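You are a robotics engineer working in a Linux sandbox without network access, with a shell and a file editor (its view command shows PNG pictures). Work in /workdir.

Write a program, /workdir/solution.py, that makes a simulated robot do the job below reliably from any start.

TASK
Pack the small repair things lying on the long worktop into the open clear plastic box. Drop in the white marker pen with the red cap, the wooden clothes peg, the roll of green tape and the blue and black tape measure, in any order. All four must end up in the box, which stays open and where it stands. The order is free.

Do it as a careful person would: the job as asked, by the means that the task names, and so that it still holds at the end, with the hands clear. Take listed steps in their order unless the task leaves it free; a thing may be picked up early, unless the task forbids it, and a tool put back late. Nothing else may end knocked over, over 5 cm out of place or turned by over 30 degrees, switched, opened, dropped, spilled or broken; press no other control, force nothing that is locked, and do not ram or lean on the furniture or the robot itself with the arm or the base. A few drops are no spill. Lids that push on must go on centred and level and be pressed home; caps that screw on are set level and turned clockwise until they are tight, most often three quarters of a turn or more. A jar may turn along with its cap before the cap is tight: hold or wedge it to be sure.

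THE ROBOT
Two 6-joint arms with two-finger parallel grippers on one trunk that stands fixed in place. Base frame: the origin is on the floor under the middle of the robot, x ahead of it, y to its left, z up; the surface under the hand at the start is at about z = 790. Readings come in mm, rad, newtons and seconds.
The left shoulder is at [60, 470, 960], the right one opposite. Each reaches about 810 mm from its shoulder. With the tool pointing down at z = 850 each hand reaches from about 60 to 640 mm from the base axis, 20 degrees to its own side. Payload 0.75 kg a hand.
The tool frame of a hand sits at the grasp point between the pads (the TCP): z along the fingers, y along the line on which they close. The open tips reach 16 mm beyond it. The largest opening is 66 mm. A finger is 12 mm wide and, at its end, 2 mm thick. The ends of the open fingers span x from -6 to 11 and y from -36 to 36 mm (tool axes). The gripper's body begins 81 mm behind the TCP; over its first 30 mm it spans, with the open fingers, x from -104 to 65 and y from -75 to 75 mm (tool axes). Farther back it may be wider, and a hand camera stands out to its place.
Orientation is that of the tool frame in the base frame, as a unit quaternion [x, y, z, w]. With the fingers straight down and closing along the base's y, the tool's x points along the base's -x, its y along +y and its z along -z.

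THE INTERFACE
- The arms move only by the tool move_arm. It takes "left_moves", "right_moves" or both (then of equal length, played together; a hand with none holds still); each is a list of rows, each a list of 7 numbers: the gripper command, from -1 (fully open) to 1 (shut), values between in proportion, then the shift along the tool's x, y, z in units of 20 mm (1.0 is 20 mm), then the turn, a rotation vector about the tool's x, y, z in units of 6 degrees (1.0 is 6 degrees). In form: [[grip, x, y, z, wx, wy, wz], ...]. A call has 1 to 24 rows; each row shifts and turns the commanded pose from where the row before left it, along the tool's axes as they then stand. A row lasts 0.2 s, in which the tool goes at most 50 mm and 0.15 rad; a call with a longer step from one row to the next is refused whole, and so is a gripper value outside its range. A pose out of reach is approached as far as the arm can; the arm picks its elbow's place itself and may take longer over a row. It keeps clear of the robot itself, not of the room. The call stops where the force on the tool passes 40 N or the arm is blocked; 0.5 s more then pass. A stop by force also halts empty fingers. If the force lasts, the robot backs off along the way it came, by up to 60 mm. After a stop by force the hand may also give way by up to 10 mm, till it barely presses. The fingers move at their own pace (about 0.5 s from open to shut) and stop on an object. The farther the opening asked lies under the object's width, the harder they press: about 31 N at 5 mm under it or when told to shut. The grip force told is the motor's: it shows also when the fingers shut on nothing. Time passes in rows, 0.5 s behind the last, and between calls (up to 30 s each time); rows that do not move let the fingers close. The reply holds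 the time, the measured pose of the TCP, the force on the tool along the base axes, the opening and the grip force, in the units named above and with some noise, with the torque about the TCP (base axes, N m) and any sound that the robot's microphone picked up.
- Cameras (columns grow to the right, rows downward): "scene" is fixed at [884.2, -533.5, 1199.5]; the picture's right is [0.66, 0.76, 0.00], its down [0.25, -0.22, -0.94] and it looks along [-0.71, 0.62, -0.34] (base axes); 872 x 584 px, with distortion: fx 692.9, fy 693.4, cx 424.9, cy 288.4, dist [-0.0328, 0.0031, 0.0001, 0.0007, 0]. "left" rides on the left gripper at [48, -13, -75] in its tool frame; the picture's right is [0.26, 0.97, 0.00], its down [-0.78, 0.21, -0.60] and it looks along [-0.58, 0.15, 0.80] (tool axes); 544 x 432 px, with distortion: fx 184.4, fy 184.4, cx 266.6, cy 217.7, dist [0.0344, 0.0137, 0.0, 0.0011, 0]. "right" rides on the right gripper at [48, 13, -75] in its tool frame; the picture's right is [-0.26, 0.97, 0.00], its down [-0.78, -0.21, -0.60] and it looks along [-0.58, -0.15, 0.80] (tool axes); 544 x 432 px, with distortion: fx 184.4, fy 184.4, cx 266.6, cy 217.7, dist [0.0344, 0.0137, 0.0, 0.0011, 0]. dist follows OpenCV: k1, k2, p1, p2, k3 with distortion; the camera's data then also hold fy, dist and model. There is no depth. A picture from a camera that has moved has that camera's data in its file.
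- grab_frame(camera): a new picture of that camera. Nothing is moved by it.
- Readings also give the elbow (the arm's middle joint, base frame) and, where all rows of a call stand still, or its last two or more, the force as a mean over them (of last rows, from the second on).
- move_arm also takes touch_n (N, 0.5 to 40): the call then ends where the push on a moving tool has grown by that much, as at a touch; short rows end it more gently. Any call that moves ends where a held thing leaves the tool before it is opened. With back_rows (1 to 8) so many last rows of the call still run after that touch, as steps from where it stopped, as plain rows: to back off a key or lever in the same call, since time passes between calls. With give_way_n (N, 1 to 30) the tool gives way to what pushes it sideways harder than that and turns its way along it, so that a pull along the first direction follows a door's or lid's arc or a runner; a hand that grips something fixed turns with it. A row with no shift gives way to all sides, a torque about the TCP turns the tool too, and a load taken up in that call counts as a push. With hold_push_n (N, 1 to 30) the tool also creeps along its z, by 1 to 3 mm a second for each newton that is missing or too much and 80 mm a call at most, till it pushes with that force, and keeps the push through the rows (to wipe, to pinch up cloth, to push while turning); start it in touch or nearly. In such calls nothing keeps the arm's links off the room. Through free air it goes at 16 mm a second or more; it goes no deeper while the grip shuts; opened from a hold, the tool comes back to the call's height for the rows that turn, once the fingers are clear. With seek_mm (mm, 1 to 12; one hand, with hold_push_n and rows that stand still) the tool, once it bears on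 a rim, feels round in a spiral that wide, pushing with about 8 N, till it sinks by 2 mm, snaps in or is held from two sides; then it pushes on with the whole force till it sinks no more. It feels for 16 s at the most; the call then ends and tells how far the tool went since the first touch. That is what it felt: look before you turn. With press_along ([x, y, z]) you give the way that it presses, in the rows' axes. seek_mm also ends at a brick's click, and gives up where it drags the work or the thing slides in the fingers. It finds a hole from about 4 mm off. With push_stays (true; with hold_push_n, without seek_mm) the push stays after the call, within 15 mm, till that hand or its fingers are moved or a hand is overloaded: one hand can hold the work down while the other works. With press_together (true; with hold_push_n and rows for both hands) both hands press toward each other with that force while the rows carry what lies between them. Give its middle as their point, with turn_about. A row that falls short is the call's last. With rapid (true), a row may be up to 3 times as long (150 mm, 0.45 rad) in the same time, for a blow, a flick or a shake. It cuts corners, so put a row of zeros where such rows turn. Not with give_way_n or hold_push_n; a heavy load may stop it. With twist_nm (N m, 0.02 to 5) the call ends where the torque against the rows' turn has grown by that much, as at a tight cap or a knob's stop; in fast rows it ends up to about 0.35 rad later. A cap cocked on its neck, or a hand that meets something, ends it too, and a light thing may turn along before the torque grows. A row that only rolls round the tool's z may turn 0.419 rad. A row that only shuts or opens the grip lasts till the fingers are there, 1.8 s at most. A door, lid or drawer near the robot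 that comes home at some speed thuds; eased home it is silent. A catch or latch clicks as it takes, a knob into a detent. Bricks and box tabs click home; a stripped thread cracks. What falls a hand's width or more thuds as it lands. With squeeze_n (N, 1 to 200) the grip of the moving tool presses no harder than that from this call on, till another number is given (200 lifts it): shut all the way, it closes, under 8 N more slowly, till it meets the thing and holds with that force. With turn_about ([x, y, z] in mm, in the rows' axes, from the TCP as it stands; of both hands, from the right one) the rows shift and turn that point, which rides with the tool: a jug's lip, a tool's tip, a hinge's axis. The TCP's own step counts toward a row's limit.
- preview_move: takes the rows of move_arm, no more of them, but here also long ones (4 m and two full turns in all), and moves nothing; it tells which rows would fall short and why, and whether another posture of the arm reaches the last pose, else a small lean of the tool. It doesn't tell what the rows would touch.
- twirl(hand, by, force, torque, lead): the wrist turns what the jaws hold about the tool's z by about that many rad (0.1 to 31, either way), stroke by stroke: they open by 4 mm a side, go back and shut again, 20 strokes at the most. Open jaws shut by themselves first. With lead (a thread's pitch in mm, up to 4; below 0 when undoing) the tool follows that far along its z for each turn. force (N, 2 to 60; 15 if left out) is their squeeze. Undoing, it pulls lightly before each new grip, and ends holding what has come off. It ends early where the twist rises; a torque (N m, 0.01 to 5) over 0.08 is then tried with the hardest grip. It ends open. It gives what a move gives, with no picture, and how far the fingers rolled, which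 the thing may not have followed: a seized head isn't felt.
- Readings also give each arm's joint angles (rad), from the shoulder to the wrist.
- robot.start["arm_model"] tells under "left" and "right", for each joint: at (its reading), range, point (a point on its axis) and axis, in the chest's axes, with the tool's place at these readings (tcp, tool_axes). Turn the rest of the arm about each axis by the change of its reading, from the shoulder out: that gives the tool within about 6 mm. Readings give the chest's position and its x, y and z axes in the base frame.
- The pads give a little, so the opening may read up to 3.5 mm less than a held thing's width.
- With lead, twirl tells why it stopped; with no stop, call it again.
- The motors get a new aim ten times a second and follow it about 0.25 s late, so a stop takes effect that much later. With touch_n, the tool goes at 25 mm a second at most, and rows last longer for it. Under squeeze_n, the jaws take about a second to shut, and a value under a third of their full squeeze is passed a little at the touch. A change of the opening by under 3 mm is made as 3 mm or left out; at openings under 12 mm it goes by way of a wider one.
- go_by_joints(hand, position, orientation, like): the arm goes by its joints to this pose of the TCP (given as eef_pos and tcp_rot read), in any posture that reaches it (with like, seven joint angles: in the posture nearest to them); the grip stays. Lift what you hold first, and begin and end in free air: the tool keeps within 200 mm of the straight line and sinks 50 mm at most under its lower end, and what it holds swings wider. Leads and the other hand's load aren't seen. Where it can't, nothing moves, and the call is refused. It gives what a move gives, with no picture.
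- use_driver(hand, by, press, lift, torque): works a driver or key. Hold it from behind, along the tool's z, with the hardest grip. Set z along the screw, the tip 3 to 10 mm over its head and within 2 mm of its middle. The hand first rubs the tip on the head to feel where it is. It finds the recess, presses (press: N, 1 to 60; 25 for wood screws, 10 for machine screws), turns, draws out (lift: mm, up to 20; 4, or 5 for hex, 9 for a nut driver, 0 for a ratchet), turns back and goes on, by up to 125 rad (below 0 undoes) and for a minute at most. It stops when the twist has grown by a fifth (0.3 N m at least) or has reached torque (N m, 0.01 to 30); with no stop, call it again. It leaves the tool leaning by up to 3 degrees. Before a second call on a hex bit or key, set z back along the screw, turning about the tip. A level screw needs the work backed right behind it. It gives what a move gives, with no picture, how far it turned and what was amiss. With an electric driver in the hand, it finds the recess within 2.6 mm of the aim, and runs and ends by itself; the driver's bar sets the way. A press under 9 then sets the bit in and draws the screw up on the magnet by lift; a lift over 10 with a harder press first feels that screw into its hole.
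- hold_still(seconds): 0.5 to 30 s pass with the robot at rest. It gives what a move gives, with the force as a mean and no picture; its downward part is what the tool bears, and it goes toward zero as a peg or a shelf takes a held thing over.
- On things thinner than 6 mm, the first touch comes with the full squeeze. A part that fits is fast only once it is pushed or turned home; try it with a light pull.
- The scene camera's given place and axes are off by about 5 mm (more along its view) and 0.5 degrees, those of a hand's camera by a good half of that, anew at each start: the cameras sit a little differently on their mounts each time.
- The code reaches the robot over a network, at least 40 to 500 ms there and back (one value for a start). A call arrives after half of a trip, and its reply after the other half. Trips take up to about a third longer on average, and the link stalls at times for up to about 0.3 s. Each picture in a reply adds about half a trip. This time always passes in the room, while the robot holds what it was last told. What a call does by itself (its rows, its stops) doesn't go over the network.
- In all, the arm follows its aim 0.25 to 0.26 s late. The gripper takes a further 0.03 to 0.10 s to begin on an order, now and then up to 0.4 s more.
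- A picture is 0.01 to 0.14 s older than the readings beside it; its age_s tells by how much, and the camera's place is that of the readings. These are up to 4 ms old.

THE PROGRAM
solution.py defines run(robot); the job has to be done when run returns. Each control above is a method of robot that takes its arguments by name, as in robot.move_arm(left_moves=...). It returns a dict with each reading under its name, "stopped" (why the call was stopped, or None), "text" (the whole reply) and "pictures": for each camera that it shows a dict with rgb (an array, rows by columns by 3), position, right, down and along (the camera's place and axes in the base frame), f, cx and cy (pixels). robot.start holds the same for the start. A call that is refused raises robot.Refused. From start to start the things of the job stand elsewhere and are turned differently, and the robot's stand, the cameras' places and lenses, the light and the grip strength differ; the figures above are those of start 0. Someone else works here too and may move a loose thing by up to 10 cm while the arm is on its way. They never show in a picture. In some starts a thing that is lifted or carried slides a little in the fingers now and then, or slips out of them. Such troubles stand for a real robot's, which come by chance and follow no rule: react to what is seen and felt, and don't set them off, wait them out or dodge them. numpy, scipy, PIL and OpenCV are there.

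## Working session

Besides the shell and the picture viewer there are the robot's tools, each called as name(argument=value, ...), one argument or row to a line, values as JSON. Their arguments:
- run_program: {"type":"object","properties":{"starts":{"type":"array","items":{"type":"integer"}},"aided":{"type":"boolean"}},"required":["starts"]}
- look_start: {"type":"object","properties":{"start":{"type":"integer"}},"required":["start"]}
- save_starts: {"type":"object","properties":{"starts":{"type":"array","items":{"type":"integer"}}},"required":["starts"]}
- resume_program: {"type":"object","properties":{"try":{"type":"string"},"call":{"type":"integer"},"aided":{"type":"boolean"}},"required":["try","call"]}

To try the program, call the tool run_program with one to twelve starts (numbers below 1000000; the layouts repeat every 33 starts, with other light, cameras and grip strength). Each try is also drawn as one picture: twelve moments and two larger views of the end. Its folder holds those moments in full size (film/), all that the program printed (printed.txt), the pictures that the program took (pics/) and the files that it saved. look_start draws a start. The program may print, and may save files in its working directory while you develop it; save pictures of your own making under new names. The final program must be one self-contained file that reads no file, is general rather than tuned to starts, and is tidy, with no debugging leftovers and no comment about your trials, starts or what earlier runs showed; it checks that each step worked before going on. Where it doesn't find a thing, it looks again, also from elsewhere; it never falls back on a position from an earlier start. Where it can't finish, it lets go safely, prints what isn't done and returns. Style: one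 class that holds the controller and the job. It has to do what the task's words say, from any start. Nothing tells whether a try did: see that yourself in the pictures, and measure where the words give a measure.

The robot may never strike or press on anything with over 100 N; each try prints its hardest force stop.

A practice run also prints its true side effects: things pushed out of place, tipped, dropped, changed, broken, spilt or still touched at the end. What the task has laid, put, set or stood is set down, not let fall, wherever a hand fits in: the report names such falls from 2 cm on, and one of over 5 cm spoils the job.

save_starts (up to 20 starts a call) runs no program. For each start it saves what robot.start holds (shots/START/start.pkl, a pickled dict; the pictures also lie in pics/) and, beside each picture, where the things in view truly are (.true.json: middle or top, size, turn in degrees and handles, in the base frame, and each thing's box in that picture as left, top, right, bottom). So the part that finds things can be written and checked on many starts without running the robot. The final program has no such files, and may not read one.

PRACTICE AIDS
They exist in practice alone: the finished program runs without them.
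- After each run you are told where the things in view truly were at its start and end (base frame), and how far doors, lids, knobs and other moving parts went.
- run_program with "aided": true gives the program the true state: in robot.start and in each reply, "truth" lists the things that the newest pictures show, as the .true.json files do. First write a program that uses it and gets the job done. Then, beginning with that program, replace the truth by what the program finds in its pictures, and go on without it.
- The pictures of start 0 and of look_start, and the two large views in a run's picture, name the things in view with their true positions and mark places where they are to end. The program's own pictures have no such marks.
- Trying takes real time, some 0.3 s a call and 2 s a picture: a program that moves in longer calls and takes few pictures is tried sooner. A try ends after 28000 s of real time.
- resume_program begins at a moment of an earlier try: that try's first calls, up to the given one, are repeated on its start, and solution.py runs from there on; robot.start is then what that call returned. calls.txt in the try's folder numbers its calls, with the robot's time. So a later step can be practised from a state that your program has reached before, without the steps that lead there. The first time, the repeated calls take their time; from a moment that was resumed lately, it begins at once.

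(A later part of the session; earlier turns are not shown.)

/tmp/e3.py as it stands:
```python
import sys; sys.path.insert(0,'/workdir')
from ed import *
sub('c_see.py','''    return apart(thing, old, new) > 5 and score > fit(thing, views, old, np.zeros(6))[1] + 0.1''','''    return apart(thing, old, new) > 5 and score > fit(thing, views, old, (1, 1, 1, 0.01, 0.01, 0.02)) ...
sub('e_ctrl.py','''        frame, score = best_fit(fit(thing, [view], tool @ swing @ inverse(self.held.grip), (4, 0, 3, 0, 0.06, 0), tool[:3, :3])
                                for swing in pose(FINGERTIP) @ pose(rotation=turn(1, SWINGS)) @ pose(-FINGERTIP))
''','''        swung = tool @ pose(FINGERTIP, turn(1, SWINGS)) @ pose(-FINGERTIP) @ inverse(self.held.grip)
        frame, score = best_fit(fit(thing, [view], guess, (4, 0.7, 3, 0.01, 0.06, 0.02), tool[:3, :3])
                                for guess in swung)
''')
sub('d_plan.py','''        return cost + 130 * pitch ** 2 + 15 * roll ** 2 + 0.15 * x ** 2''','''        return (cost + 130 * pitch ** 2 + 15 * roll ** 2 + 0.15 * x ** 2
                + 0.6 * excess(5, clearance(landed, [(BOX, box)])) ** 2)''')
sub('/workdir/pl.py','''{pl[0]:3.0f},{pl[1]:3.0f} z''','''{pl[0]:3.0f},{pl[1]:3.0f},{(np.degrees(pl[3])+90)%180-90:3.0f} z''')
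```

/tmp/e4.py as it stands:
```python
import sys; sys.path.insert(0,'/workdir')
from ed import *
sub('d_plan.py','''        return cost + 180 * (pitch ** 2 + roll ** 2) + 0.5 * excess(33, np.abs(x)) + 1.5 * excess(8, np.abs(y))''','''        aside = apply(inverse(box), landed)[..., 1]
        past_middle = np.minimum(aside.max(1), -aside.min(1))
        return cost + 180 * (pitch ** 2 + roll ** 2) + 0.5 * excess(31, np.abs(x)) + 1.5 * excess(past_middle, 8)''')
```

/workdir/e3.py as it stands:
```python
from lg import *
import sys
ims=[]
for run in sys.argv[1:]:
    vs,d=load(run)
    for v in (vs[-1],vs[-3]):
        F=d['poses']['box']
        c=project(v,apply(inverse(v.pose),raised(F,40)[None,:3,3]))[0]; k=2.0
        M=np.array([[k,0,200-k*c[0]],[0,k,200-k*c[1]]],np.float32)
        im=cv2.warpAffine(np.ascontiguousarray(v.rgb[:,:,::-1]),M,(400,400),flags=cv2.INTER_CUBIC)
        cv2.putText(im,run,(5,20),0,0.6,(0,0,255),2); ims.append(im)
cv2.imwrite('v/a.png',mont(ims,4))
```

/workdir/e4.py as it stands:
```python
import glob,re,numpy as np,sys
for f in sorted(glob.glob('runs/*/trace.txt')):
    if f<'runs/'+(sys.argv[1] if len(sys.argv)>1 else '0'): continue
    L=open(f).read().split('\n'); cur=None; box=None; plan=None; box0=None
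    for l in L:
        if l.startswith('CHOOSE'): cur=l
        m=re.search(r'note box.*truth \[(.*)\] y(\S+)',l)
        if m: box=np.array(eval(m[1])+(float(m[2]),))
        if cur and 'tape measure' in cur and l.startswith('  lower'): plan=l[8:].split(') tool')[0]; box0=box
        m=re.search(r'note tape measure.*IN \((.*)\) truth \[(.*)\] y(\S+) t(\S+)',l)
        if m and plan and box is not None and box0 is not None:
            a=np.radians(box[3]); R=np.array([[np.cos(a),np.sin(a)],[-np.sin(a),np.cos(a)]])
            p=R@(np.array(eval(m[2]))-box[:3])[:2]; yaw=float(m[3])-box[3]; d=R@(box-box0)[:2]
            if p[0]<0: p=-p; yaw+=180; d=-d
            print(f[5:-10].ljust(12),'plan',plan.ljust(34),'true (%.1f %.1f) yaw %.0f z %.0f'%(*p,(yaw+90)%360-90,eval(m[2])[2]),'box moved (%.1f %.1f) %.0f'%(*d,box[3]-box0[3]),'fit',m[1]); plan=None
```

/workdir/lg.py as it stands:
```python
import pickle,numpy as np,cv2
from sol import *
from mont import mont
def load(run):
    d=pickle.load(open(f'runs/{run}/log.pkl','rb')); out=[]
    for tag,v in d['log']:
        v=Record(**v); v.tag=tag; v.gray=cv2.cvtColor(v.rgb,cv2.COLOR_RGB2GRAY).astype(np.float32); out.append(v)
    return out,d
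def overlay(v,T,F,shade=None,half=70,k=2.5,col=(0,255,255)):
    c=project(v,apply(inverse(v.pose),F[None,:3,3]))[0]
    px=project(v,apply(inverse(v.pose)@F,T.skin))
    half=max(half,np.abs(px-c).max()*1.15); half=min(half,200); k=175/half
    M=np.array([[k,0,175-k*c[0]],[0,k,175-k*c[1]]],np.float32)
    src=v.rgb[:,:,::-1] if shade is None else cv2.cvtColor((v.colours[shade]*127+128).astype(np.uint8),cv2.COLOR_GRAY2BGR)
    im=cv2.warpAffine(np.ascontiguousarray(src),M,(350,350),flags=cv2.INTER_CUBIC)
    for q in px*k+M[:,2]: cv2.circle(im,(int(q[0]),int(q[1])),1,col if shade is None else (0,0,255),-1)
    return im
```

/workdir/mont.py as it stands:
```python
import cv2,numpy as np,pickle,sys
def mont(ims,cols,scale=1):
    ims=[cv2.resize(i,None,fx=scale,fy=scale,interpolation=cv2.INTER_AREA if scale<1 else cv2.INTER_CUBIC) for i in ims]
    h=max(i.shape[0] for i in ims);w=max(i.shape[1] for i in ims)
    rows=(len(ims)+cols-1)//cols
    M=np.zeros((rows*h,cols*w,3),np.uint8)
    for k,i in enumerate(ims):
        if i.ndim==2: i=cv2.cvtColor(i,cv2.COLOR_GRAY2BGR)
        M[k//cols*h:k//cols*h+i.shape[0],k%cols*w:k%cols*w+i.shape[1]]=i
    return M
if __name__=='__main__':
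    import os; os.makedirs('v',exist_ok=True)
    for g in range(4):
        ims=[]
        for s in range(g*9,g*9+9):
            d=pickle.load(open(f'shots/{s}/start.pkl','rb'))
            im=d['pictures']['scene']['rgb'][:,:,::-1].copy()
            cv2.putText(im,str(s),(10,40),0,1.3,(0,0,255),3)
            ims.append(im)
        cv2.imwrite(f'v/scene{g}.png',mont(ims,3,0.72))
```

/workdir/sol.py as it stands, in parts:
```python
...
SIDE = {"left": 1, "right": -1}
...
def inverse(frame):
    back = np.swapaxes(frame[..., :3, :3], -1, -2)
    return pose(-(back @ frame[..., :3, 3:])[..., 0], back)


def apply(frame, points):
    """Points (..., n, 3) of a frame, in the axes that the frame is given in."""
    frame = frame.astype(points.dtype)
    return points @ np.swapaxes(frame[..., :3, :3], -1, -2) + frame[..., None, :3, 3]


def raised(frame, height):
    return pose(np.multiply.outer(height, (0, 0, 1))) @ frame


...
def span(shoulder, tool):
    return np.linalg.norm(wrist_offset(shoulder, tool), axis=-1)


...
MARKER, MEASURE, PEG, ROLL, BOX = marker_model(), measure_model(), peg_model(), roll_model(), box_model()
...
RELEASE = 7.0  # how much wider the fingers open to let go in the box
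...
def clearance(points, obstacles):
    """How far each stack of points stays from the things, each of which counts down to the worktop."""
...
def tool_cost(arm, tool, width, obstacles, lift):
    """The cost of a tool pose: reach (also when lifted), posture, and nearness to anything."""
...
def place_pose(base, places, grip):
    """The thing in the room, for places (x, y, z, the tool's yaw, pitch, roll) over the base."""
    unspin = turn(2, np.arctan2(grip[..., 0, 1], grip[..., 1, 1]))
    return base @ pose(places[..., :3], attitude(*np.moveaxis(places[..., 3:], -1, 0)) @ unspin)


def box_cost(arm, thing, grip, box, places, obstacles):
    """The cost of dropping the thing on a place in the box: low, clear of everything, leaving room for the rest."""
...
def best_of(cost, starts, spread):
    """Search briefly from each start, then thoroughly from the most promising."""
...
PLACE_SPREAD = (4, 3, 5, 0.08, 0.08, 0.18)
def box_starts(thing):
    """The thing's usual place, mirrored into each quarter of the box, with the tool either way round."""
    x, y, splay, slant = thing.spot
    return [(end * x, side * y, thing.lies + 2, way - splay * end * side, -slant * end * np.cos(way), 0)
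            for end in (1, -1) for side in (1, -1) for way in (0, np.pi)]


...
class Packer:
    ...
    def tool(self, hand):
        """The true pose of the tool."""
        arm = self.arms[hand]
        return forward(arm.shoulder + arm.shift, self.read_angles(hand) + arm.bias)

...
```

run_program(
  starts=[67,69,73,74,80,82,85,87],
  aided=true,
)

```text
start 67: the program ran to its end; ended at 439 s after 246 calls; force stops 0; side effects: none; picture: runs/021_start67/film.png
truly, at the start (base frame, mm): marker pen middle [344.0, 192.0, 799.0], turned -118.0 degrees; food box middle [481.0, 59.0, 820.0], turned 93.0 degrees; clothes peg middle [488.0, 284.0, 795.0], turned -116.0 degrees; insulating tape middle [334.0, -137.0, 799.0], turned 169.0 degrees; tape measure middle [297.0, 90.0, 823.0], turned -6.0 degrees; tumbler middle [650.0, 70.0, 836.0], turned -90.0 degrees; teaspoon middle [575.0, -230.0, 797.0], turned -85.0 degrees; mug middle [670.0, -170.0, 837.0], turned -130.0 degrees; tumbler middle [700.0, -30.0, 836.0], turned -90.0 degrees; bottle brush middle [595.0, 400.0, 822.0], turned -86.0 degrees
truly, at the end (base frame, mm): marker pen middle [499.0, 63.0, 839.0], turned 85.0 degrees; food box middle [479.0, 68.0, 820.0], turned 92.0 degrees; clothes peg middle [483.0, 32.0, 818.0], turned -139.0 degrees; insulating tape middle [479.0, 31.0, 803.0], turned -150.0 degrees; tape measure middle [476.0, 101.0, 827.0], turned -93.0 degrees; bottle brush middle [595.0, 400.0, 822.0], turned -86.0 degrees; measuring jug middle [635.0, -445.0, 862.0], turned -90.0 degrees; teaspoon middle [575.0, -230.0, 797.0], turned -85.0 degrees; flask cup middle [650.0, -620.0, 1022.0], turned -90.0 degrees
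truly, parts that move: top drawer slides from 0 (shut) to 400 (open) mm: 0 at the start, 0 to 0 on the way, 0 at the end; kettle lid turns from 0 (shut) to 82 (open) degrees: -0 at the start, -0 to -0 on the way, -0 at the end; kitchen scale tare button slides from 0 (shut) to 2 (open) mm: -0 at the start, -0 to -0 on the way, -0 at the end; filter cupboard door turns from 0 (shut) to 88 (open) degrees: 0 at the start, 0 to 0 on the way, 0 at the end
All four things are in the box.

start 69: the program ran to its end; ended at 374 s after 237 calls; force stops 0; side effects: none; picture: runs/021_start69/film.png
truly, at the start (base frame, mm): marker pen middle [360.0, 262.0, 799.0], turned -5.0 degrees; food box middle [493.0, 32.0, 820.0], turned 14.0 degrees; clothes peg middle [503.0, 242.0, 795.0], turned -56.0 degrees; insulating tape middle [364.0, -133.0, 799.0], turned 161.0 degrees; tape measure middle [327.0, 64.0, 823.0], turned 157.0 degrees; bottle brush middle [595.0, 350.0, 822.0], turned -86.0 degrees; adjustable spanner middle [680.0, 220.0, 798.0], turned -78.0 degrees; tumbler middle [650.0, 20.0, 836.0], turned -90.0 degrees; teaspoon middle [575.0, -280.0, 797.0], turned -85.0 degrees; tumbler middle [700.0, -80.0, 836.0], turned -90.0 degrees; mug middle [670.0, -220.0, 837.0], turned -130.0 degrees; pre-filter housing middle [770.0, 440.0, 928.0], turned -90.0 degrees
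truly, at the end (base frame, mm): marker pen middle [478.0, 56.0, 846.0], turned -144.0 degrees; food box middle [495.0, 34.0, 820.0], turned 16.0 degrees; clothes peg middle [460.0, 30.0, 818.0], turned -122.0 degrees; insulating tape middle [458.0, 26.0, 803.0], turned 120.0 degrees; tape measure middle [525.0, 45.0, 827.0], turned -174.0 degrees; bottle brush middle [595.0, 350.0, 822.0], turned -86.0 degrees; teaspoon middle [575.0, -280.0, 797.0], turned -85.0 degrees; measuring jug middle [635.0, -495.0, 862.0], turned -90.0 degrees
truly, parts that move: top drawer slides from 0 (shut) to 400 (open) mm: 0 at the start, 0 to 0 on the way, 0 at the end; kitchen scale tare button slides from 0 (shut) to 2 (open) mm: -0 at the start, -0 to -0 on the way, -0 at the end
All four things are in the box.

start 73: the program ran to its end; ended at 411 s after 270 calls; force stops 0; side effects: none; picture: runs/021_start73/film.png
truly, at the start (base frame, mm): marker pen middle [385.0, 163.0, 799.0], turned 151.0 degrees; food box middle [509.0, 15.0, 820.0], turned -164.0 degrees; clothes peg middle [517.0, 209.0, 795.0], turned 68.0 degrees; insulating tape middle [442.0, -217.0, 799.0], turned -140.0 degrees; tape measure middle [340.0, 49.0, 823.0], turned 113.0 degrees; bottle brush middle [595.0, 300.0, 822.0], turned -86.0 degrees; tumbler middle [650.0, -30.0, 836.0], turned -90.0 degrees
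truly, at the end (base frame, mm): marker pen middle [497.0, 30.0, 824.0], turned -159.0 degrees; food box middle [510.0, 14.0, 820.0], turned -163.0 degrees; clothes peg middle [476.0, 4.0, 818.0], turned -36.0 degrees; insulating tape middle [472.0, 3.0, 803.0], turned -26.0 degrees; tape measure middle [539.0, 18.0, 827.0], turned 20.0 degrees; teaspoon middle [575.0, -330.0, 797.0], turned -85.0 degrees; bottle brush middle [595.0, 300.0, 822.0], turned -86.0 degrees; measuring jug middle [635.0, -545.0, 862.0], turned -90.0 degrees
truly, parts that move: top drawer slides from 0 (shut) to 400 (open) mm: 0 at the start, 0 to 0 on the way, 0 at the end; kitchen scale tare button slides from 0 (shut) to 2 (open) mm: -0 at the start, -0 to -0 on the way, -0 at the end; filter cupboard door turns from 0 (shut) to 88 (open) degrees: 0 at the start, 0 to 0 on the way, 0 at the end; middle drawer slides from 0 (shut) to 400 (open) mm: 0 at the start, 0 to 0 on the way, 0 at the end
All four things are in the box.

start 74: the program ran to its end; ended at 507 s after 274 calls; force stops 0; side effects: none; picture: runs/021_start74/film.png
truly, at the start (base frame, mm): marker pen middle [437.0, 131.0, 799.0], turned -30.0 degrees; food box middle [478.0, -102.0, 820.0], turned 162.0 degrees; clothes peg middle [512.0, 230.0, 795.0], turned -67.0 degrees; insulating tape middle [413.0, -294.0, 799.0], turned -162.0 degrees; tape measure middle [324.0, 108.0, 823.0], turned -60.0 degrees; bottle brush middle [595.0, 350.0, 822.0], turned -86.0 degrees; teaspoon middle [575.0, -280.0, 797.0], turned -85.0 degrees; tumbler middle [650.0, 20.0, 836.0], turned -90.0 degrees; mug middle [670.0, -220.0, 837.0], turned -130.0 degrees; adjustable spanner middle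 [680.0, 220.0, 798.0], turned -78.0 degrees; tumbler middle [700.0, -80.0, 836.0], turned -90.0 degrees
truly, at the end (base frame, mm): marker pen middle [489.0, -90.0, 824.0], turned -26.0 degrees; food box middle [477.0, -101.0, 820.0], turned 162.0 degrees; clothes peg middle [507.0, -112.0, 818.0], turned 34.0 degrees; insulating tape middle [511.0, -113.0, 803.0], turned -102.0 degrees; tape measure middle [445.0, -95.0, 827.0], turned 154.0 degrees; teaspoon middle [575.0, -280.0, 797.0], turned -85.0 degrees; bottle brush middle [595.0, 350.0, 822.0], turned -86.0 degrees; measuring jug middle [635.0, -495.0, 862.0], turned -90.0 degrees
truly, parts that move: top drawer slides from 0 (shut) to 400 (open) mm: 0 at the start, 0 to 0 on the way, 0 at the end; kitchen scale tare button slides from 0 (shut) to 2 (open) mm: -0 at the start, -0 to -0 on the way, -0 at the end; filter cupboard door turns from 0 (shut) to 88 (open) degrees: 0 at the start, 0 to 0 on the way, 0 at the end
All four things are in the box.

start 80: the program ran to its end; ended at 447 s after 291 calls; force stops 0; side effects: none; picture: runs/021_start80/film.png
truly, at the start (base frame, mm): marker pen middle [376.0, 358.0, 799.0], turned 9.0 degrees; food box middle [531.0, 23.0, 820.0], turned 171.0 degrees; clothes peg middle [507.0, 360.0, 795.0], turned -126.0 degrees; insulating tape middle [488.0, -129.0, 799.0], turned -137.0 degrees; tape measure middle [406.0, 128.0, 823.0], turned 140.0 degrees
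truly, at the end (base frame, mm): marker pen middle [514.0, 10.0, 844.0], turned -34.0 degrees; food box middle [527.0, 24.0, 820.0], turned 171.0 degrees; clothes peg middle [497.0, 27.0, 819.0], turned -133.0 degrees; insulating tape middle [489.0, 29.0, 803.0], turned -159.0 degrees; tape measure middle [559.0, 22.0, 827.0], turned 165.0 degrees; bottle brush middle [645.0, 400.0, 822.0], turned -86.0 degrees; teaspoon middle [625.0, -230.0, 797.0], turned -85.0 degrees; measuring jug middle [685.0, -445.0, 862.0], turned -90.0 degrees
truly, parts that move: top drawer slides from 0 (shut) to 400 (open) mm: 0 at the start, 0 to 0 on the way, 0 at the end; kitchen scale tare button slides from 0 (shut) to 2 (open) mm: -0 at the start, -0 to -0 on the way, -0 at the end; filter cupboard door turns from 0 (shut) to 88 (open) degrees: 0 at the start, 0 to 0 on the way, 0 at the end; middle drawer slides from 0 (shut) to 400 (open) mm: 0 at the start, 0 to 0 on the way, 0 at the end
All four things are in the box.

start 82: the program ran to its end; ended at 454 s after 236 calls; force stops 0; side effects: none; picture: runs/021_start82/film.png
truly, at the start (base frame, mm): marker pen middle [465.0, 181.0, 799.0], turned 37.0 degrees; food box middle [541.0, -46.0, 820.0], turned -165.0 degrees; clothes peg middle [622.0, 114.0, 795.0], turned -120.0 degrees; insulating tape middle [479.0, -282.0, 799.0], turned -26.0 degrees; tape measure middle [348.0, 15.0, 823.0], turned 58.0 degrees; teaspoon middle [625.0, -280.0, 797.0], turned -85.0 degrees
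truly, at the end (base frame, mm): marker pen middle [528.0, -30.0, 828.0], turned 19.0 degrees; food box middle [541.0, -46.0, 820.0], turned -166.0 degrees; clothes peg middle [509.0, -53.0, 818.0], turned 138.0 degrees; insulating tape middle [503.0, -55.0, 803.0], turned -175.0 degrees; tape measure middle [570.0, -43.0, 827.0], turned 14.0 degrees; teaspoon middle [625.0, -280.0, 797.0], turned -85.0 degrees; bottle brush middle [645.0, 350.0, 822.0], turned -86.0 degrees
truly, parts that move: top drawer slides from 0 (shut) to 400 (open) mm: 0 at the start, 0 to 0 on the way, 0 at the end; kitchen scale tare button slides from 0 (shut) to 2 (open) mm: -0 at the start, -0 to -0 on the way, -0 at the end; filter cupboard door turns from 0 (shut) to 88 (open) degrees: 0 at the start, 0 to 0 on the way, 0 at the end; middle drawer slides from 0 (shut) to 400 (open) mm: 0 at the start, 0 to 0 on the way, 0 at the end
All four things are in the box.

start 85: the program ran to its end; ended at 500 s after 335 calls; force stops 0; side effects: none; picture: runs/021_start85/film.png
truly, at the start (base frame, mm): marker pen middle [441.0, 271.0, 799.0], turned -41.0 degrees; food box middle [540.0, -98.0, 820.0], turned -35.0 degrees; clothes peg middle [562.0, 120.0, 795.0], turned -145.0 degrees; insulating tape middle [450.0, -319.0, 799.0], turned 45.0 degrees; tape measure middle [399.0, 36.0, 823.0], turned -31.0 degrees; teaspoon middle [625.0, -280.0, 797.0], turned -85.0 degrees
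truly, at the end (base frame, mm): marker pen middle [537.0, -115.0, 824.0], turned -27.0 degrees; food box middle [540.0, -98.0, 820.0], turned -35.0 degrees; clothes peg middle [573.0, -117.0, 818.0], turned -87.0 degrees; insulating tape middle [569.0, -121.0, 803.0], turned 69.0 degrees; tape measure middle [516.0, -76.0, 827.0], turned -27.0 degrees; bottle brush middle [645.0, 350.0, 822.0], turned -86.0 degrees; teaspoon middle [625.0, -280.0, 797.0], turned -85.0 degrees; measuring jug middle [685.0, -495.0, 862.0], turned -90.0 degrees
truly, parts that move: top drawer slides from 0 (shut) to 400 (open) mm: 0 at the start, 0 to 0 on the way, 0 at the end; kitchen scale tare button slides from 0 (shut) to 2 (open) mm: -0 at the start, -0 to -0 on the way, -0 at the end; filter cupboard door turns from 0 (shut) to 88 (open) degrees: 0 at the start, 0 to 0 on the way, 0 at the end
All four things are in the box.

start 87: the program ran to its end; ended at 373 s after 248 calls; force stops 0; side effects: none; picture: runs/021_start87/film.png
truly, at the start (base frame, mm): marker pen middle [491.0, 310.0, 799.0], turned -90.0 degrees; food box middle [558.0, 30.0, 820.0], turned 83.0 degrees; clothes peg middle [572.0, 179.0, 795.0], turned -8.0 degrees; insulating tape middle [389.0, -242.0, 799.0], turned 107.0 degrees; tape measure middle [373.0, -31.0, 823.0], turned -46.0 degrees; teaspoon middle [625.0, -230.0, 797.0], turned -85.0 degrees; tumbler middle [700.0, 70.0, 836.0], turned -90.0 degrees; mug middle [720.0, -170.0, 837.0], turned -130.0 degrees
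truly, at the end (base frame, mm): marker pen middle [541.0, 25.0, 824.0], turned -83.0 degrees; food box middle [552.0, 31.0, 820.0], turned 82.0 degrees; clothes peg middle [548.0, -2.0, 818.0], turned 23.0 degrees; insulating tape middle [547.0, -7.0, 803.0], turned 158.0 degrees; tape measure middle [563.0, 60.0, 827.0], turned -83.0 degrees; bottle brush middle [645.0, 400.0, 822.0], turned -86.0 degrees; measuring jug middle [685.0, -445.0, 862.0], turned -90.0 degrees; teaspoon middle [625.0, -230.0, 797.0], turned -85.0 degrees
truly, parts that move: top drawer slides from 0 (shut) to 400 (open) mm: 0 at the start, 0 to 0 on the way, 0 at the end; kitchen scale tare button slides from 0 (shut) to 2 (open) mm: -0 at the start, -0 to -0 on the way, -0 at the end; filter cupboard door turns from 0 (shut) to 88 (open) degrees: 0 at the start, 0 to 0 on the way, 0 at the end
All four things are in the box.
```

```bash
cd /workdir; python e4.py 021 | cut -c1-170; for d in runs/021_start{67,69,80}; do echo == $d; grep -A60 "^CHOOSE marker" $d/trace.txt | grep "CHOOSE\|hold\|lower\|TRUTHJUMP\|move\b.*err\|IN (" | grep -v chopstick | cut -c1-170 | grep -v "roll of" | sed -n '1p;/hold/,$p'; done; python e3.py 021_start{67,69,73,74,80,82,85,87}
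```

```text
021_start67  plan (33.5 4.4 46.0 y-4 p-1 r-3         true (31.1 0.9) yaw 176 z 827 box moved (9.1 1.7) -1 fit 32.7 -0.7 36.5 y-4 p0 r0
021_start69  plan (33.2 5.5 46.0 y176 p1 r5          true (31.9 2.3) yaw 170 z 827 box moved (2.5 1.4) 2 fit 34.3 2.0 36.5 y171 p0 r0
021_start73  plan (30.6 -5.7 50.3 y5 p-8 r2          true (28.9 -4.7) yaw 3 z 827 box moved (2.6 -1.8) 1 fit 31.8 -4.7 36.5 y3 p0 r0
021_start74  plan (32.2 6.0 45.7 y-9 p-1 r-1         true (31.6 2.9) yaw -9 z 827 box moved (1.0 0.3) 0 fit 29.7 3.4 36.5 y-8 p0 r0
021_start80  plan (-31.3 -5.6 48.2 y174 p-6 r-2      true (31.9 3.0) yaw 175 z 827 box moved (1.0 0.2) 0 fit -33.4 -3.0 36.5 y-6 p0 r0
021_start82  plan (32.1 -4.0 47.6 y4 p-4 r1          true (29.3 -2.2) yaw -1 z 827 box moved (-0.0 -0.0) -1 fit 32.1 -2.9 36.5 y-2 p0 r0
021_start85  plan (31.9 -6.0 46.0 y13 p-0 r-5        true (32.3 -4.3) yaw 188 z 827 box moved (-0.0 -0.0) 0 fit 30.0 -4.3 36.5 y-172 p0 r0
021_start87  plan (37.8 -6.0 53.9 y14 p10 r-4        true (31.0 -6.3) yaw 195 z 827 box moved (4.1 -0.5) 1 fit 30.7 -8.7 36.5 y12 p0 r0
== runs/021_start67
CHOOSE marker pen (-1.2 -1.3 9.9 y175 p-18 r178) cost 33 gap 36 left 
  hold score 0.62 in tool [-4.3 -0.  10.2] d [0. 0. 0.] [0. 0. 0.] room (343.5 196.8 892.1 y-124 p0 r3) truth [343.0, 194.0, 892.0] y-123.0 t1
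  hold score 0.46 in tool [-4.3 -0.  10.2] d [0. 0. 0.] [0. 0. 0.] room (489.4 68.7 906.4 y83 p-24 r-15) truth [490.0, 65.0, 906.0] y84.0 t29
  lower (-6.1 -18.1 72.9 y-8 p-23 r-16) tool (492.4 61.3 872.3 y-101 p5 r-166) cost 30
  [223 393s] move l [492.  61. 886.] err [-0.2  0.1 -1.3] F [ 7. -7.  5.] w 15.5 lag [ 1  1 10] way [1 1 1] play [ 2 18  7]
  [226 396s] move l [492.  61. 872.] err [ 1.3  0.3 -0.3] F [-9. 10.  1.] w 15.5 lag [ 0 -9 26] way [1 1 1] play [ 2 18  7]
  note tape measure (476.3 104.6 826.5 y87 p0 r0) score 0.65 IN (33.3 0.9 36.5 y-5 p0 r0) truth [476.0, 101.0, 827.0] y-93.0 t1
  note clothes peg (482.5 36.2 814.6 y43 p12 r0) score 0.39 IN (-35.3 -3.5 24.6 y-49 p12 r0) truth [483.0, 32.0, 818.0] y-139.0 t0
  note marker pen (497.5 66.2 838.8 y84 p-11 r0) score 0.46 IN (-5.6 -19.3 48.8 y-8 p-11 r0) truth [499.0, 63.0, 839.0] y85.0 t20
== runs/021_start69
CHOOSE marker pen (-5.1 0.3 10.6 y-180 p4 r-179) cost 44 gap 41 left 
  hold score 0.71 in tool [-4.3 -0.  12. ] d [0. 0. 0.] [0. 0. 0.] room (356.5 262.3 891.8 y-5 p-0 r-1) truth [359.0, 260.0, 891.0] y-5.0 t0
  hold score 0.51 in tool [-4.3 -0.  12. ] d [0. 0. 0.] [0. 0. 0.] room (478.2 51.5 904.7 y-156 p24 r17) truth [480.0, 53.0, 904.0] y-155.0 t30
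  lower (-8.4 18.6 71.5 y-171 p25 r18) tool (478.0 53.3 873.7 y24 p-21 r162) cost 31
  [214 331s] move l [478.  53. 888.] err [-0.4 -0.2 -0.3] F [ 3. -3.  5.] w 15.4 lag [-3  2 16] way [-1  1  1] play [ 2 21  8]
  [217 333s] move l [478.  53. 874.] err [-0.3  1.1 -1.4] F [-1.  2.  4.] w 15.4 lag [-4 -1 18] way [-1  1  1] play [ 2 21  8]
  note tape measure (525.2 45.2 826.5 y-173 p0 r0) score 0.59 IN (34.2 1.7 36.5 y171 p0 r0) truth [525.0, 45.0, 827.0] y-174.0 t1
  note marker pen (476.1 55.7 847.9 y-143 p26 r0) score 0.75 IN (-10.1 25.2 57.9 y-159 p26 r0) truth [478.0, 56.0, 846.0] y-144.0 t36
== runs/021_start80
CHOOSE marker pen (-7.8 -0.1 10.1 y178 p4 r180) cost 45 gap 40 left 
  hold score 0.46 in tool [-6.6 -0.  10.2] d [0. 0. 0.] [0. 0. 0.] room (381.6 356.8 895.1 y6 p-1 r-0) truth [378.0, 356.0, 895.0] y7.0 t1
  hold score 0.80 in tool [-6.6 -0.  10.2] d [0. 0. 0.] [0. 0. 0.] room (521.2 16.5 894.7 y-25 p-20 r-2) truth [518.0, 18.0, 893.0] y-24.0 t20
  lower (7.0 10.9 70.8 y164 p-21 r-3) tool (509.1 17.8 867.2 y155 p25 r-177) cost 22
  [265 406s] move l [509.  18. 898.] err [ 1.1  0.4 -0.5] F [ 16. -17.  -2.] w 15.7 lag [ -1 -44  10] way [-1 -1  1] play [ 2 23  9]
  [268 409s] move l [509.  18. 881.] err [ 1.5 -1.1  1.1] F [ 4. -4.  7.] w 15.7 lag [ 0 -3 20] way [-1  1  1] play [ 2 21  9]
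   TRUTHJUMP [270] food box [530.0, 23.0, 820.0] -> [527.0, 23.0, 820.0]
  [271 411s] move l [509.  18. 867.] err [0.5 0.8 0.5] F [ 4. -3.  6.] w 15.7 lag [ 0  0 14] way [-1  1  1] play [ 2 21  9]
  [274 415s] move l [501.  23. 894.] err [-2.4  0.9 -1.9] F [ 17. -19.  -3.] w 23.5 lag [  0 -36  -3] way [-1 -1  1] play [ 2 19  9]
  note tape measure (557.1 20.6 826.5 y164 p0 r0) score 0.57 IN (-33.9 -3.4 36.5 y-7 p0 r0) truth [559.0, 22.0, 827.0] y165.0 t1
  note clothes peg (495.6 27.3 818.2 y46 p0 r0) score 0.53 IN (27.9 0.1 28.2 y-124 p0 r0) truth [497.0, 27.0, 819.0] y-133.0 t90
  note marker pen (512.0 10.5 844.7 y-34 p-18 r-0) score 0.81 IN (9.0 14.0 54.7 y155 p-18 r0) truth [514.0, 10.0, 844.0] y-34.0 t20
```

View /workdir/v/a.png

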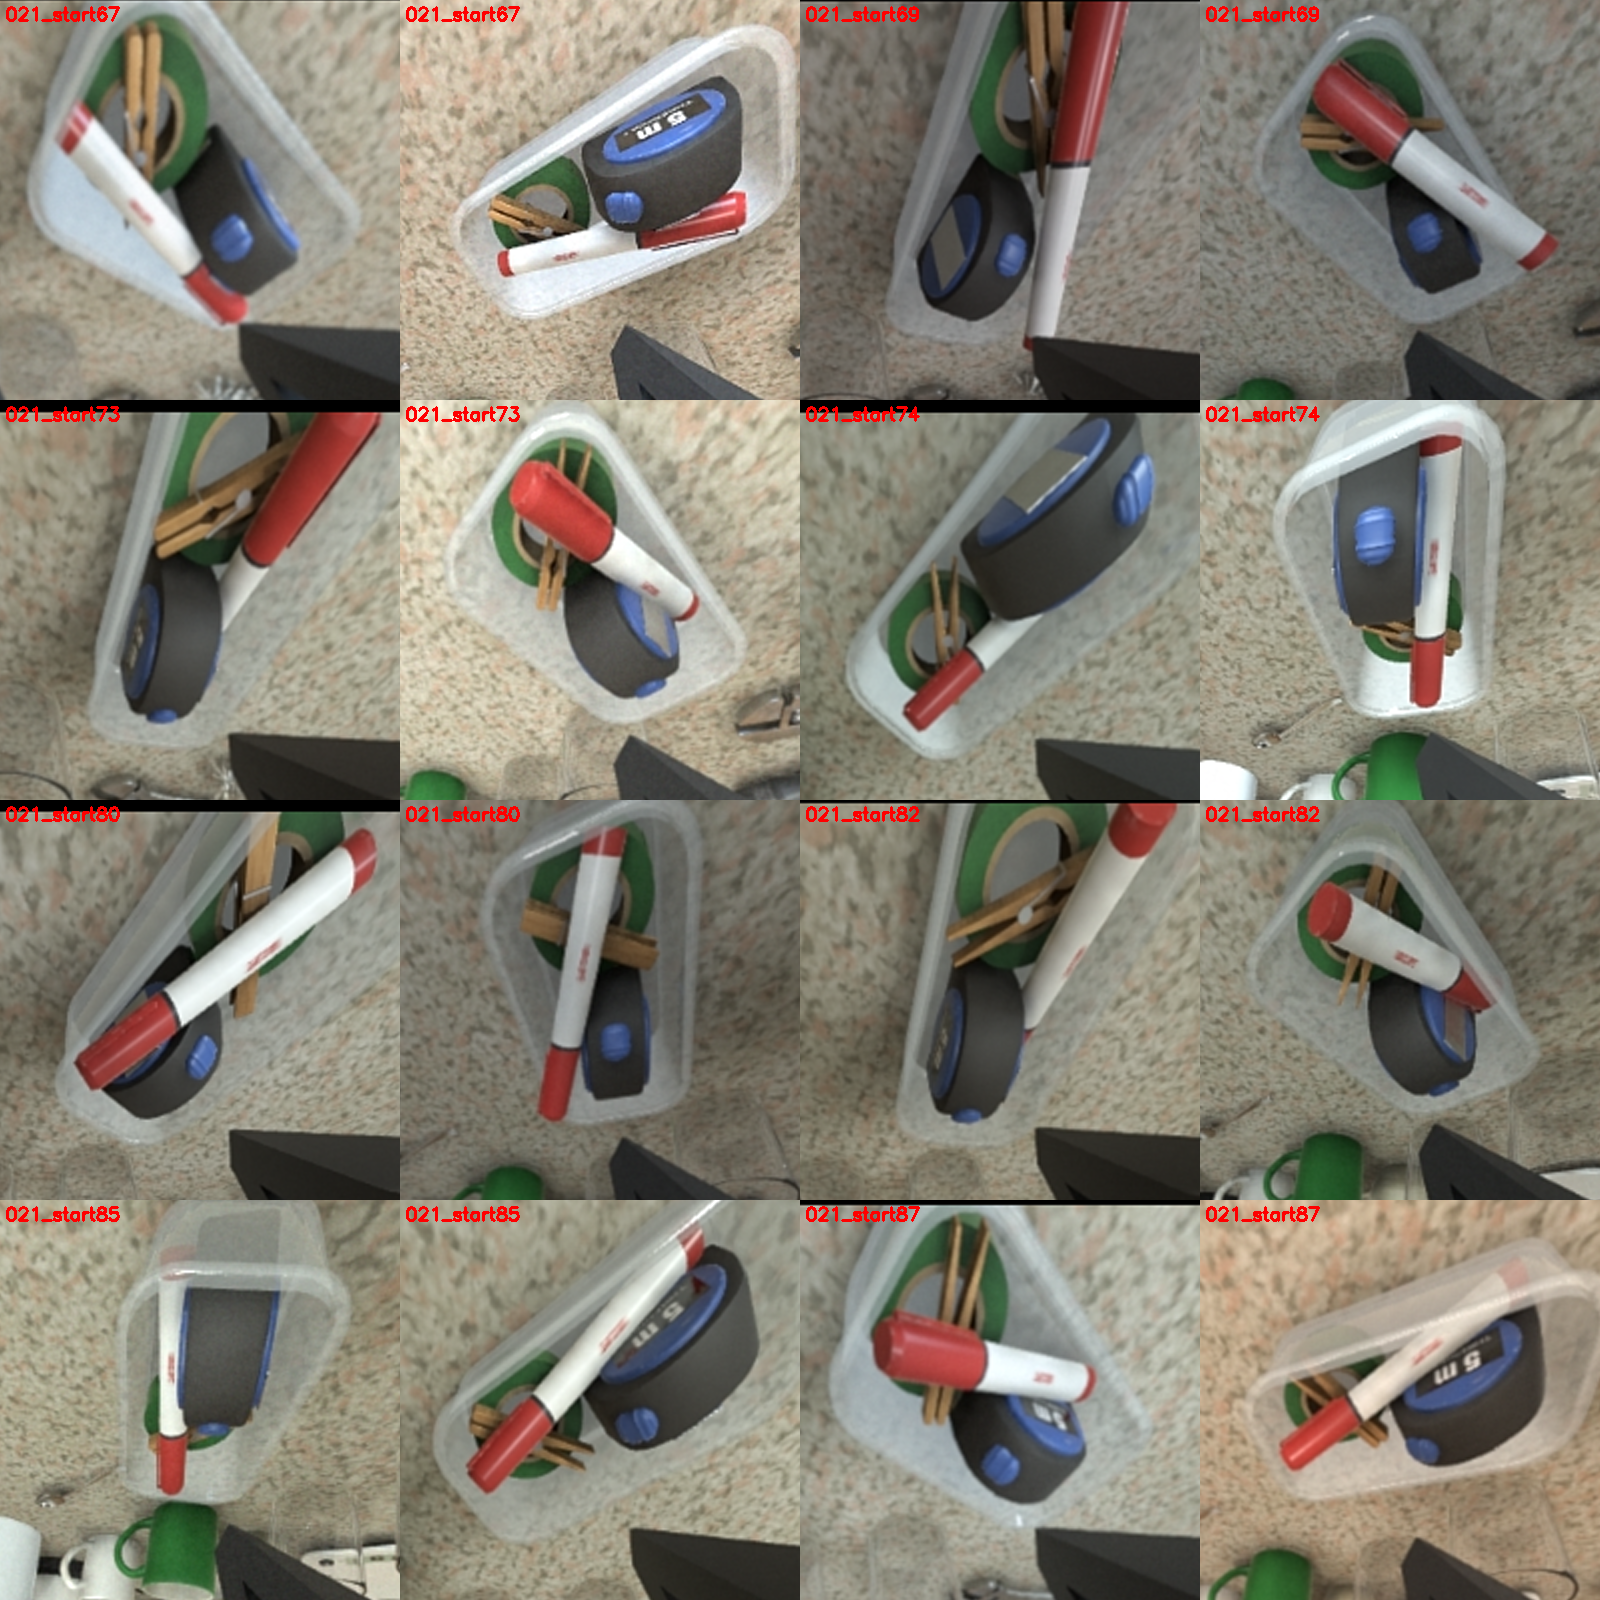

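```bash
cd /workdir; cat > e8.py <<'E'
from lg import *
import sys
T=MARKER
for run in sys.argv[1:]:
    vs,d=load(run)
    v=[v for v in vs if getattr(v,'held',None) and v.held[0]==T.name][-1]
    G=v.held[1]; box=v.poses['box']; obs=[(t,v.poses[t.name]) for t in (BOX,ROLL,MEASURE,PEG)]
    a=Record(shoulder=np.array([60,470.*SIDE[v.cam],960]),shift=np.zeros(3),bias=np.zeros(6))
    print(run,v.cam,[(t.name[:4],(inverse(box)@f)[:3,3].round().tolist(),round(np.degrees(np.arctan2(*(inverse(box)@f)[1::-1,0])))) for t,f in obs[1:]])
    for st in box_starts(T):
        pl,c=best_of(lambda p:box_cost(a,T,G,box,p,obs),[st],np.array(PLACE_SPREAD))
        q=pl[None]; Fr=place_pose(box,q,G); ld=apply(Fr,T.skin); tool=raised(Fr,T.fall)@G
        if c<90: print('  ',np.round(st,1)[[0,1,3]],'%.0f'%c,pl.round(2),'tool %.0f span %.0f lean %.0f'%(tool_cost(a,tool,T.width+RELEASE,obs,30)[0],span(a.shoulder,tool)[0],np.degrees(np.arccos(-tool[0,2,2]))),' '.join('%s %.1f/%.1f'%(t.name[:4],clearance(ld,[(t,f)])[0],clearance(ld+[0,0,18],[(t,f)])[0]) for t,f in obs))
E
python e8.py 021_start69 021_start80 021_start67; grep -h "lower" runs/021_start{69,80,67}/trace.txt | cut -c1-120
```

```text
021_start69 left [('roll', [-36.0, 2.0, 13.0], 93), ('tape', [34.0, 2.0, 36.0], 170), ('clot', [-34.0, 5.0, 29.0], -138)]
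   [ 9.  16.5 -0.1] 41 [-3.600e+00  1.883e+01  5.516e+01  1.000e-01 -4.200e-01 -3.000e-02] tool 4 span 563 lean 28 box 1.4/4.2 roll -1.1/16.9 tape -2.1/8.8 clot 0.8/13.1
   [ 9.  16.5  3. ] 57 [4.920e+00 2.213e+01 5.493e+01 3.080e+00 4.800e-01 1.000e-02] tool 3 span 563 lean 24 box -0.9/1.9 roll -3.2/10.7 tape -3.2/6.9 clot -1.4/10.1
   [  9.  -16.5   0.1] 42 [  7.09 -20.75  53.93   0.12  -0.44  -0.22] tool 5 span 565 lean 32 box -0.6/2.2 roll -2.1/14.4 tape -2.1/5.0 clot -1.6/4.2
   [  9.  -16.5   3.3] 45 [  8.8  -18.84  56.81   3.24   0.44   0.28] tool 4 span 564 lean 26 box 1.7/4.2 roll -1.2/15.3 tape -2.1/7.4 clot -2.1/5.6
   [ -9.  -16.5  -0.1] 56 [ -8.35 -19.06  52.25  -0.12   0.34  -0.5 ] tool 9 span 582 lean 32 box -0.3/2.5 roll 21.1/36.9 tape -0.3/0.8 clot 20.4/36.8
021_start80 left [('roll', [36.0, -1.0, 13.0], -137), ('tape', [-33.0, -3.0, 36.0], -5), ('clot', [28.0, 0.0, 29.0], -125)]
   [ 9.  16.5  3. ] 25 [ 7.04 12.31 51.54  2.88 -0.36 -0.17] tool 3 span 555 lean 27 box 1.6/3.9 roll -1.3/16.7 tape -1.3/5.7 clot -1.3/13.6
   [-9.  16.5  0.1] 38 [ 6.6  13.65 54.23 -0.08  0.4   0.26] tool 8 span 580 lean 24 box 1.1/3.5 roll -0.9/15.4 tape -1.5/8.8 clot -1.5/11.6
   [-9.  16.5  3.3] 45 [-3.71 18.32 54.3   3.19 -0.39 -0.19] tool 4 span 565 lean 29 box 0.7/3.5 roll -0.3/17.7 tape -2.6/4.6 clot -2.6/5.3
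   [ -9.  -16.5  -0.1] 33 [  8.7  -16.41  53.71   0.13   0.44   0.41] tool 5 span 535 lean 31 box 0.1/2.9 roll -1.4/12.5 tape -1.4/9.3 clot 3.6/16.8
   [ -9.  -16.5   3. ] 42 [  3.05 -18.91  55.34   3.24  -0.43  -0.12] tool 4 span 544 lean 30 box 1.6/4.4 roll -1.6/16.4 tape -2.2/8.3 clot 2.7/18.5
021_start67 left [('roll', [-37.0, -1.0, 13.0], 7), ('tape', [33.0, 0.0, 36.0], -5), ('clot', [-36.0, -5.0, 29.0], -52)]
   [ 9.  16.5 -0.1] 49 [ 4.040e+00  1.950e+01  5.674e+01 -4.000e-02 -4.500e-01 -2.500e-01] tool 2 span 557 lean 15 box 1.3/4.1 roll -0.9/17.0 tape -2.3/6.8 clot -2.3/4.3
   [  9.  -16.5   0.1] 25 [ -6.7  -17.12  52.93  -0.19  -0.37  -0.29] tool 2 span 564 lean 16 box 1.5/3.8 roll -0.8/17.2 tape -0.8/7.2 clot -0.1/13.1
   [  9.  -16.5   3.3] 80 [ -5.76 -16.64  53.85   2.97   0.33   0.63] tool 45 span 584 lean 51 box 1.8/4.1 roll 1.3/19.3 tape -0.5/6.5 clot -0.5/14.1
   [-9.  16.5  3.3] 55 [-6.65 21.71 54.16  3.25 -0.47 -0.11] tool 1 span 563 lean 11 box -1.1/1.5 roll 22.4/38.8 tape -1.2/0.7 clot 25.5/41.8
   [ -9.  -16.5  -0.1] 71 [ -8.58 -19.43  53.77  -0.13   0.33  -0.14] tool 14 span 511 lean 38 box -0.7/2.0 roll 22.3/38.9 tape -0.7/0.3 clot 13.2/29.6
   [ -9.  -16.5   3. ] 40 [-10.6  -20.85  50.52   3.05  -0.63   0.23] tool 2 span 532 lean 21 box -0.2/2.4 roll 14.9/29.2 tape 0.5/0.5 clot 7.4/20.6
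  lower (-39.0 -1.0 22.2 y94 p-3 r-1) tool (475.2 28.9 827.8 y105 p22 r179) cost 5
  lower (33.2 5.5 46.0 y176 p1 r5) tool (517.8 47.1 860.2 y-167 p25 r-175) cost 11
  lower (-36.0 6.3 40.7 y-144 p-0 r8) tool (449.8 25.1 843.7 y52 p2 r172) cost 1
  lower (-8.4 18.6 71.5 y-171 p25 r18) tool (478.0 53.3 873.7 y24 p-21 r162) cost 31
  lower (151.9 23.4 11.3 y-143 p-1 r0) tool (349.8 24.9 814.2 y-88 p2 r-180) cost 6
  lower (39.5 1.2 24.3 y-151 p-4 r-5) tool (509.8 29.0 831.1 y91 p17 r174) cost 13
  lower (-31.3 -5.6 48.2 y174 p-6 r-2) tool (551.1 26.1 860.3 y167 p30 r-178) cost 14
  lower (32.5 -0.3 41.2 y-133 p-0 r-17) tool (495.0 33.3 844.4 y-140 p6 r-163) cost 4
  lower (7.0 10.9 70.8 y164 p-21 r-3) tool (509.1 17.8 867.2 y155 p25 r-177) cost 22
  lower (-39.0 -0.4 21.1 y-167 p0 r-1) tool (480.5 47.0 827.3 y-177 p22 r180) cost 3
  lower (33.5 4.4 46.0 y-4 p-1 r-3) tool (473.1 93.6 850.1 y88 p2 r177) cost 4
  lower (-31.1 0.4 40.9 y128 p-0 r11) tool (482.2 46.6 844.5 y-139 p2 r-169) cost 2
  lower (-6.1 -18.1 72.9 y-8 p-23 r-16) tool (492.4 61.3 872.3 y-101 p5 r-166) cost 30
```

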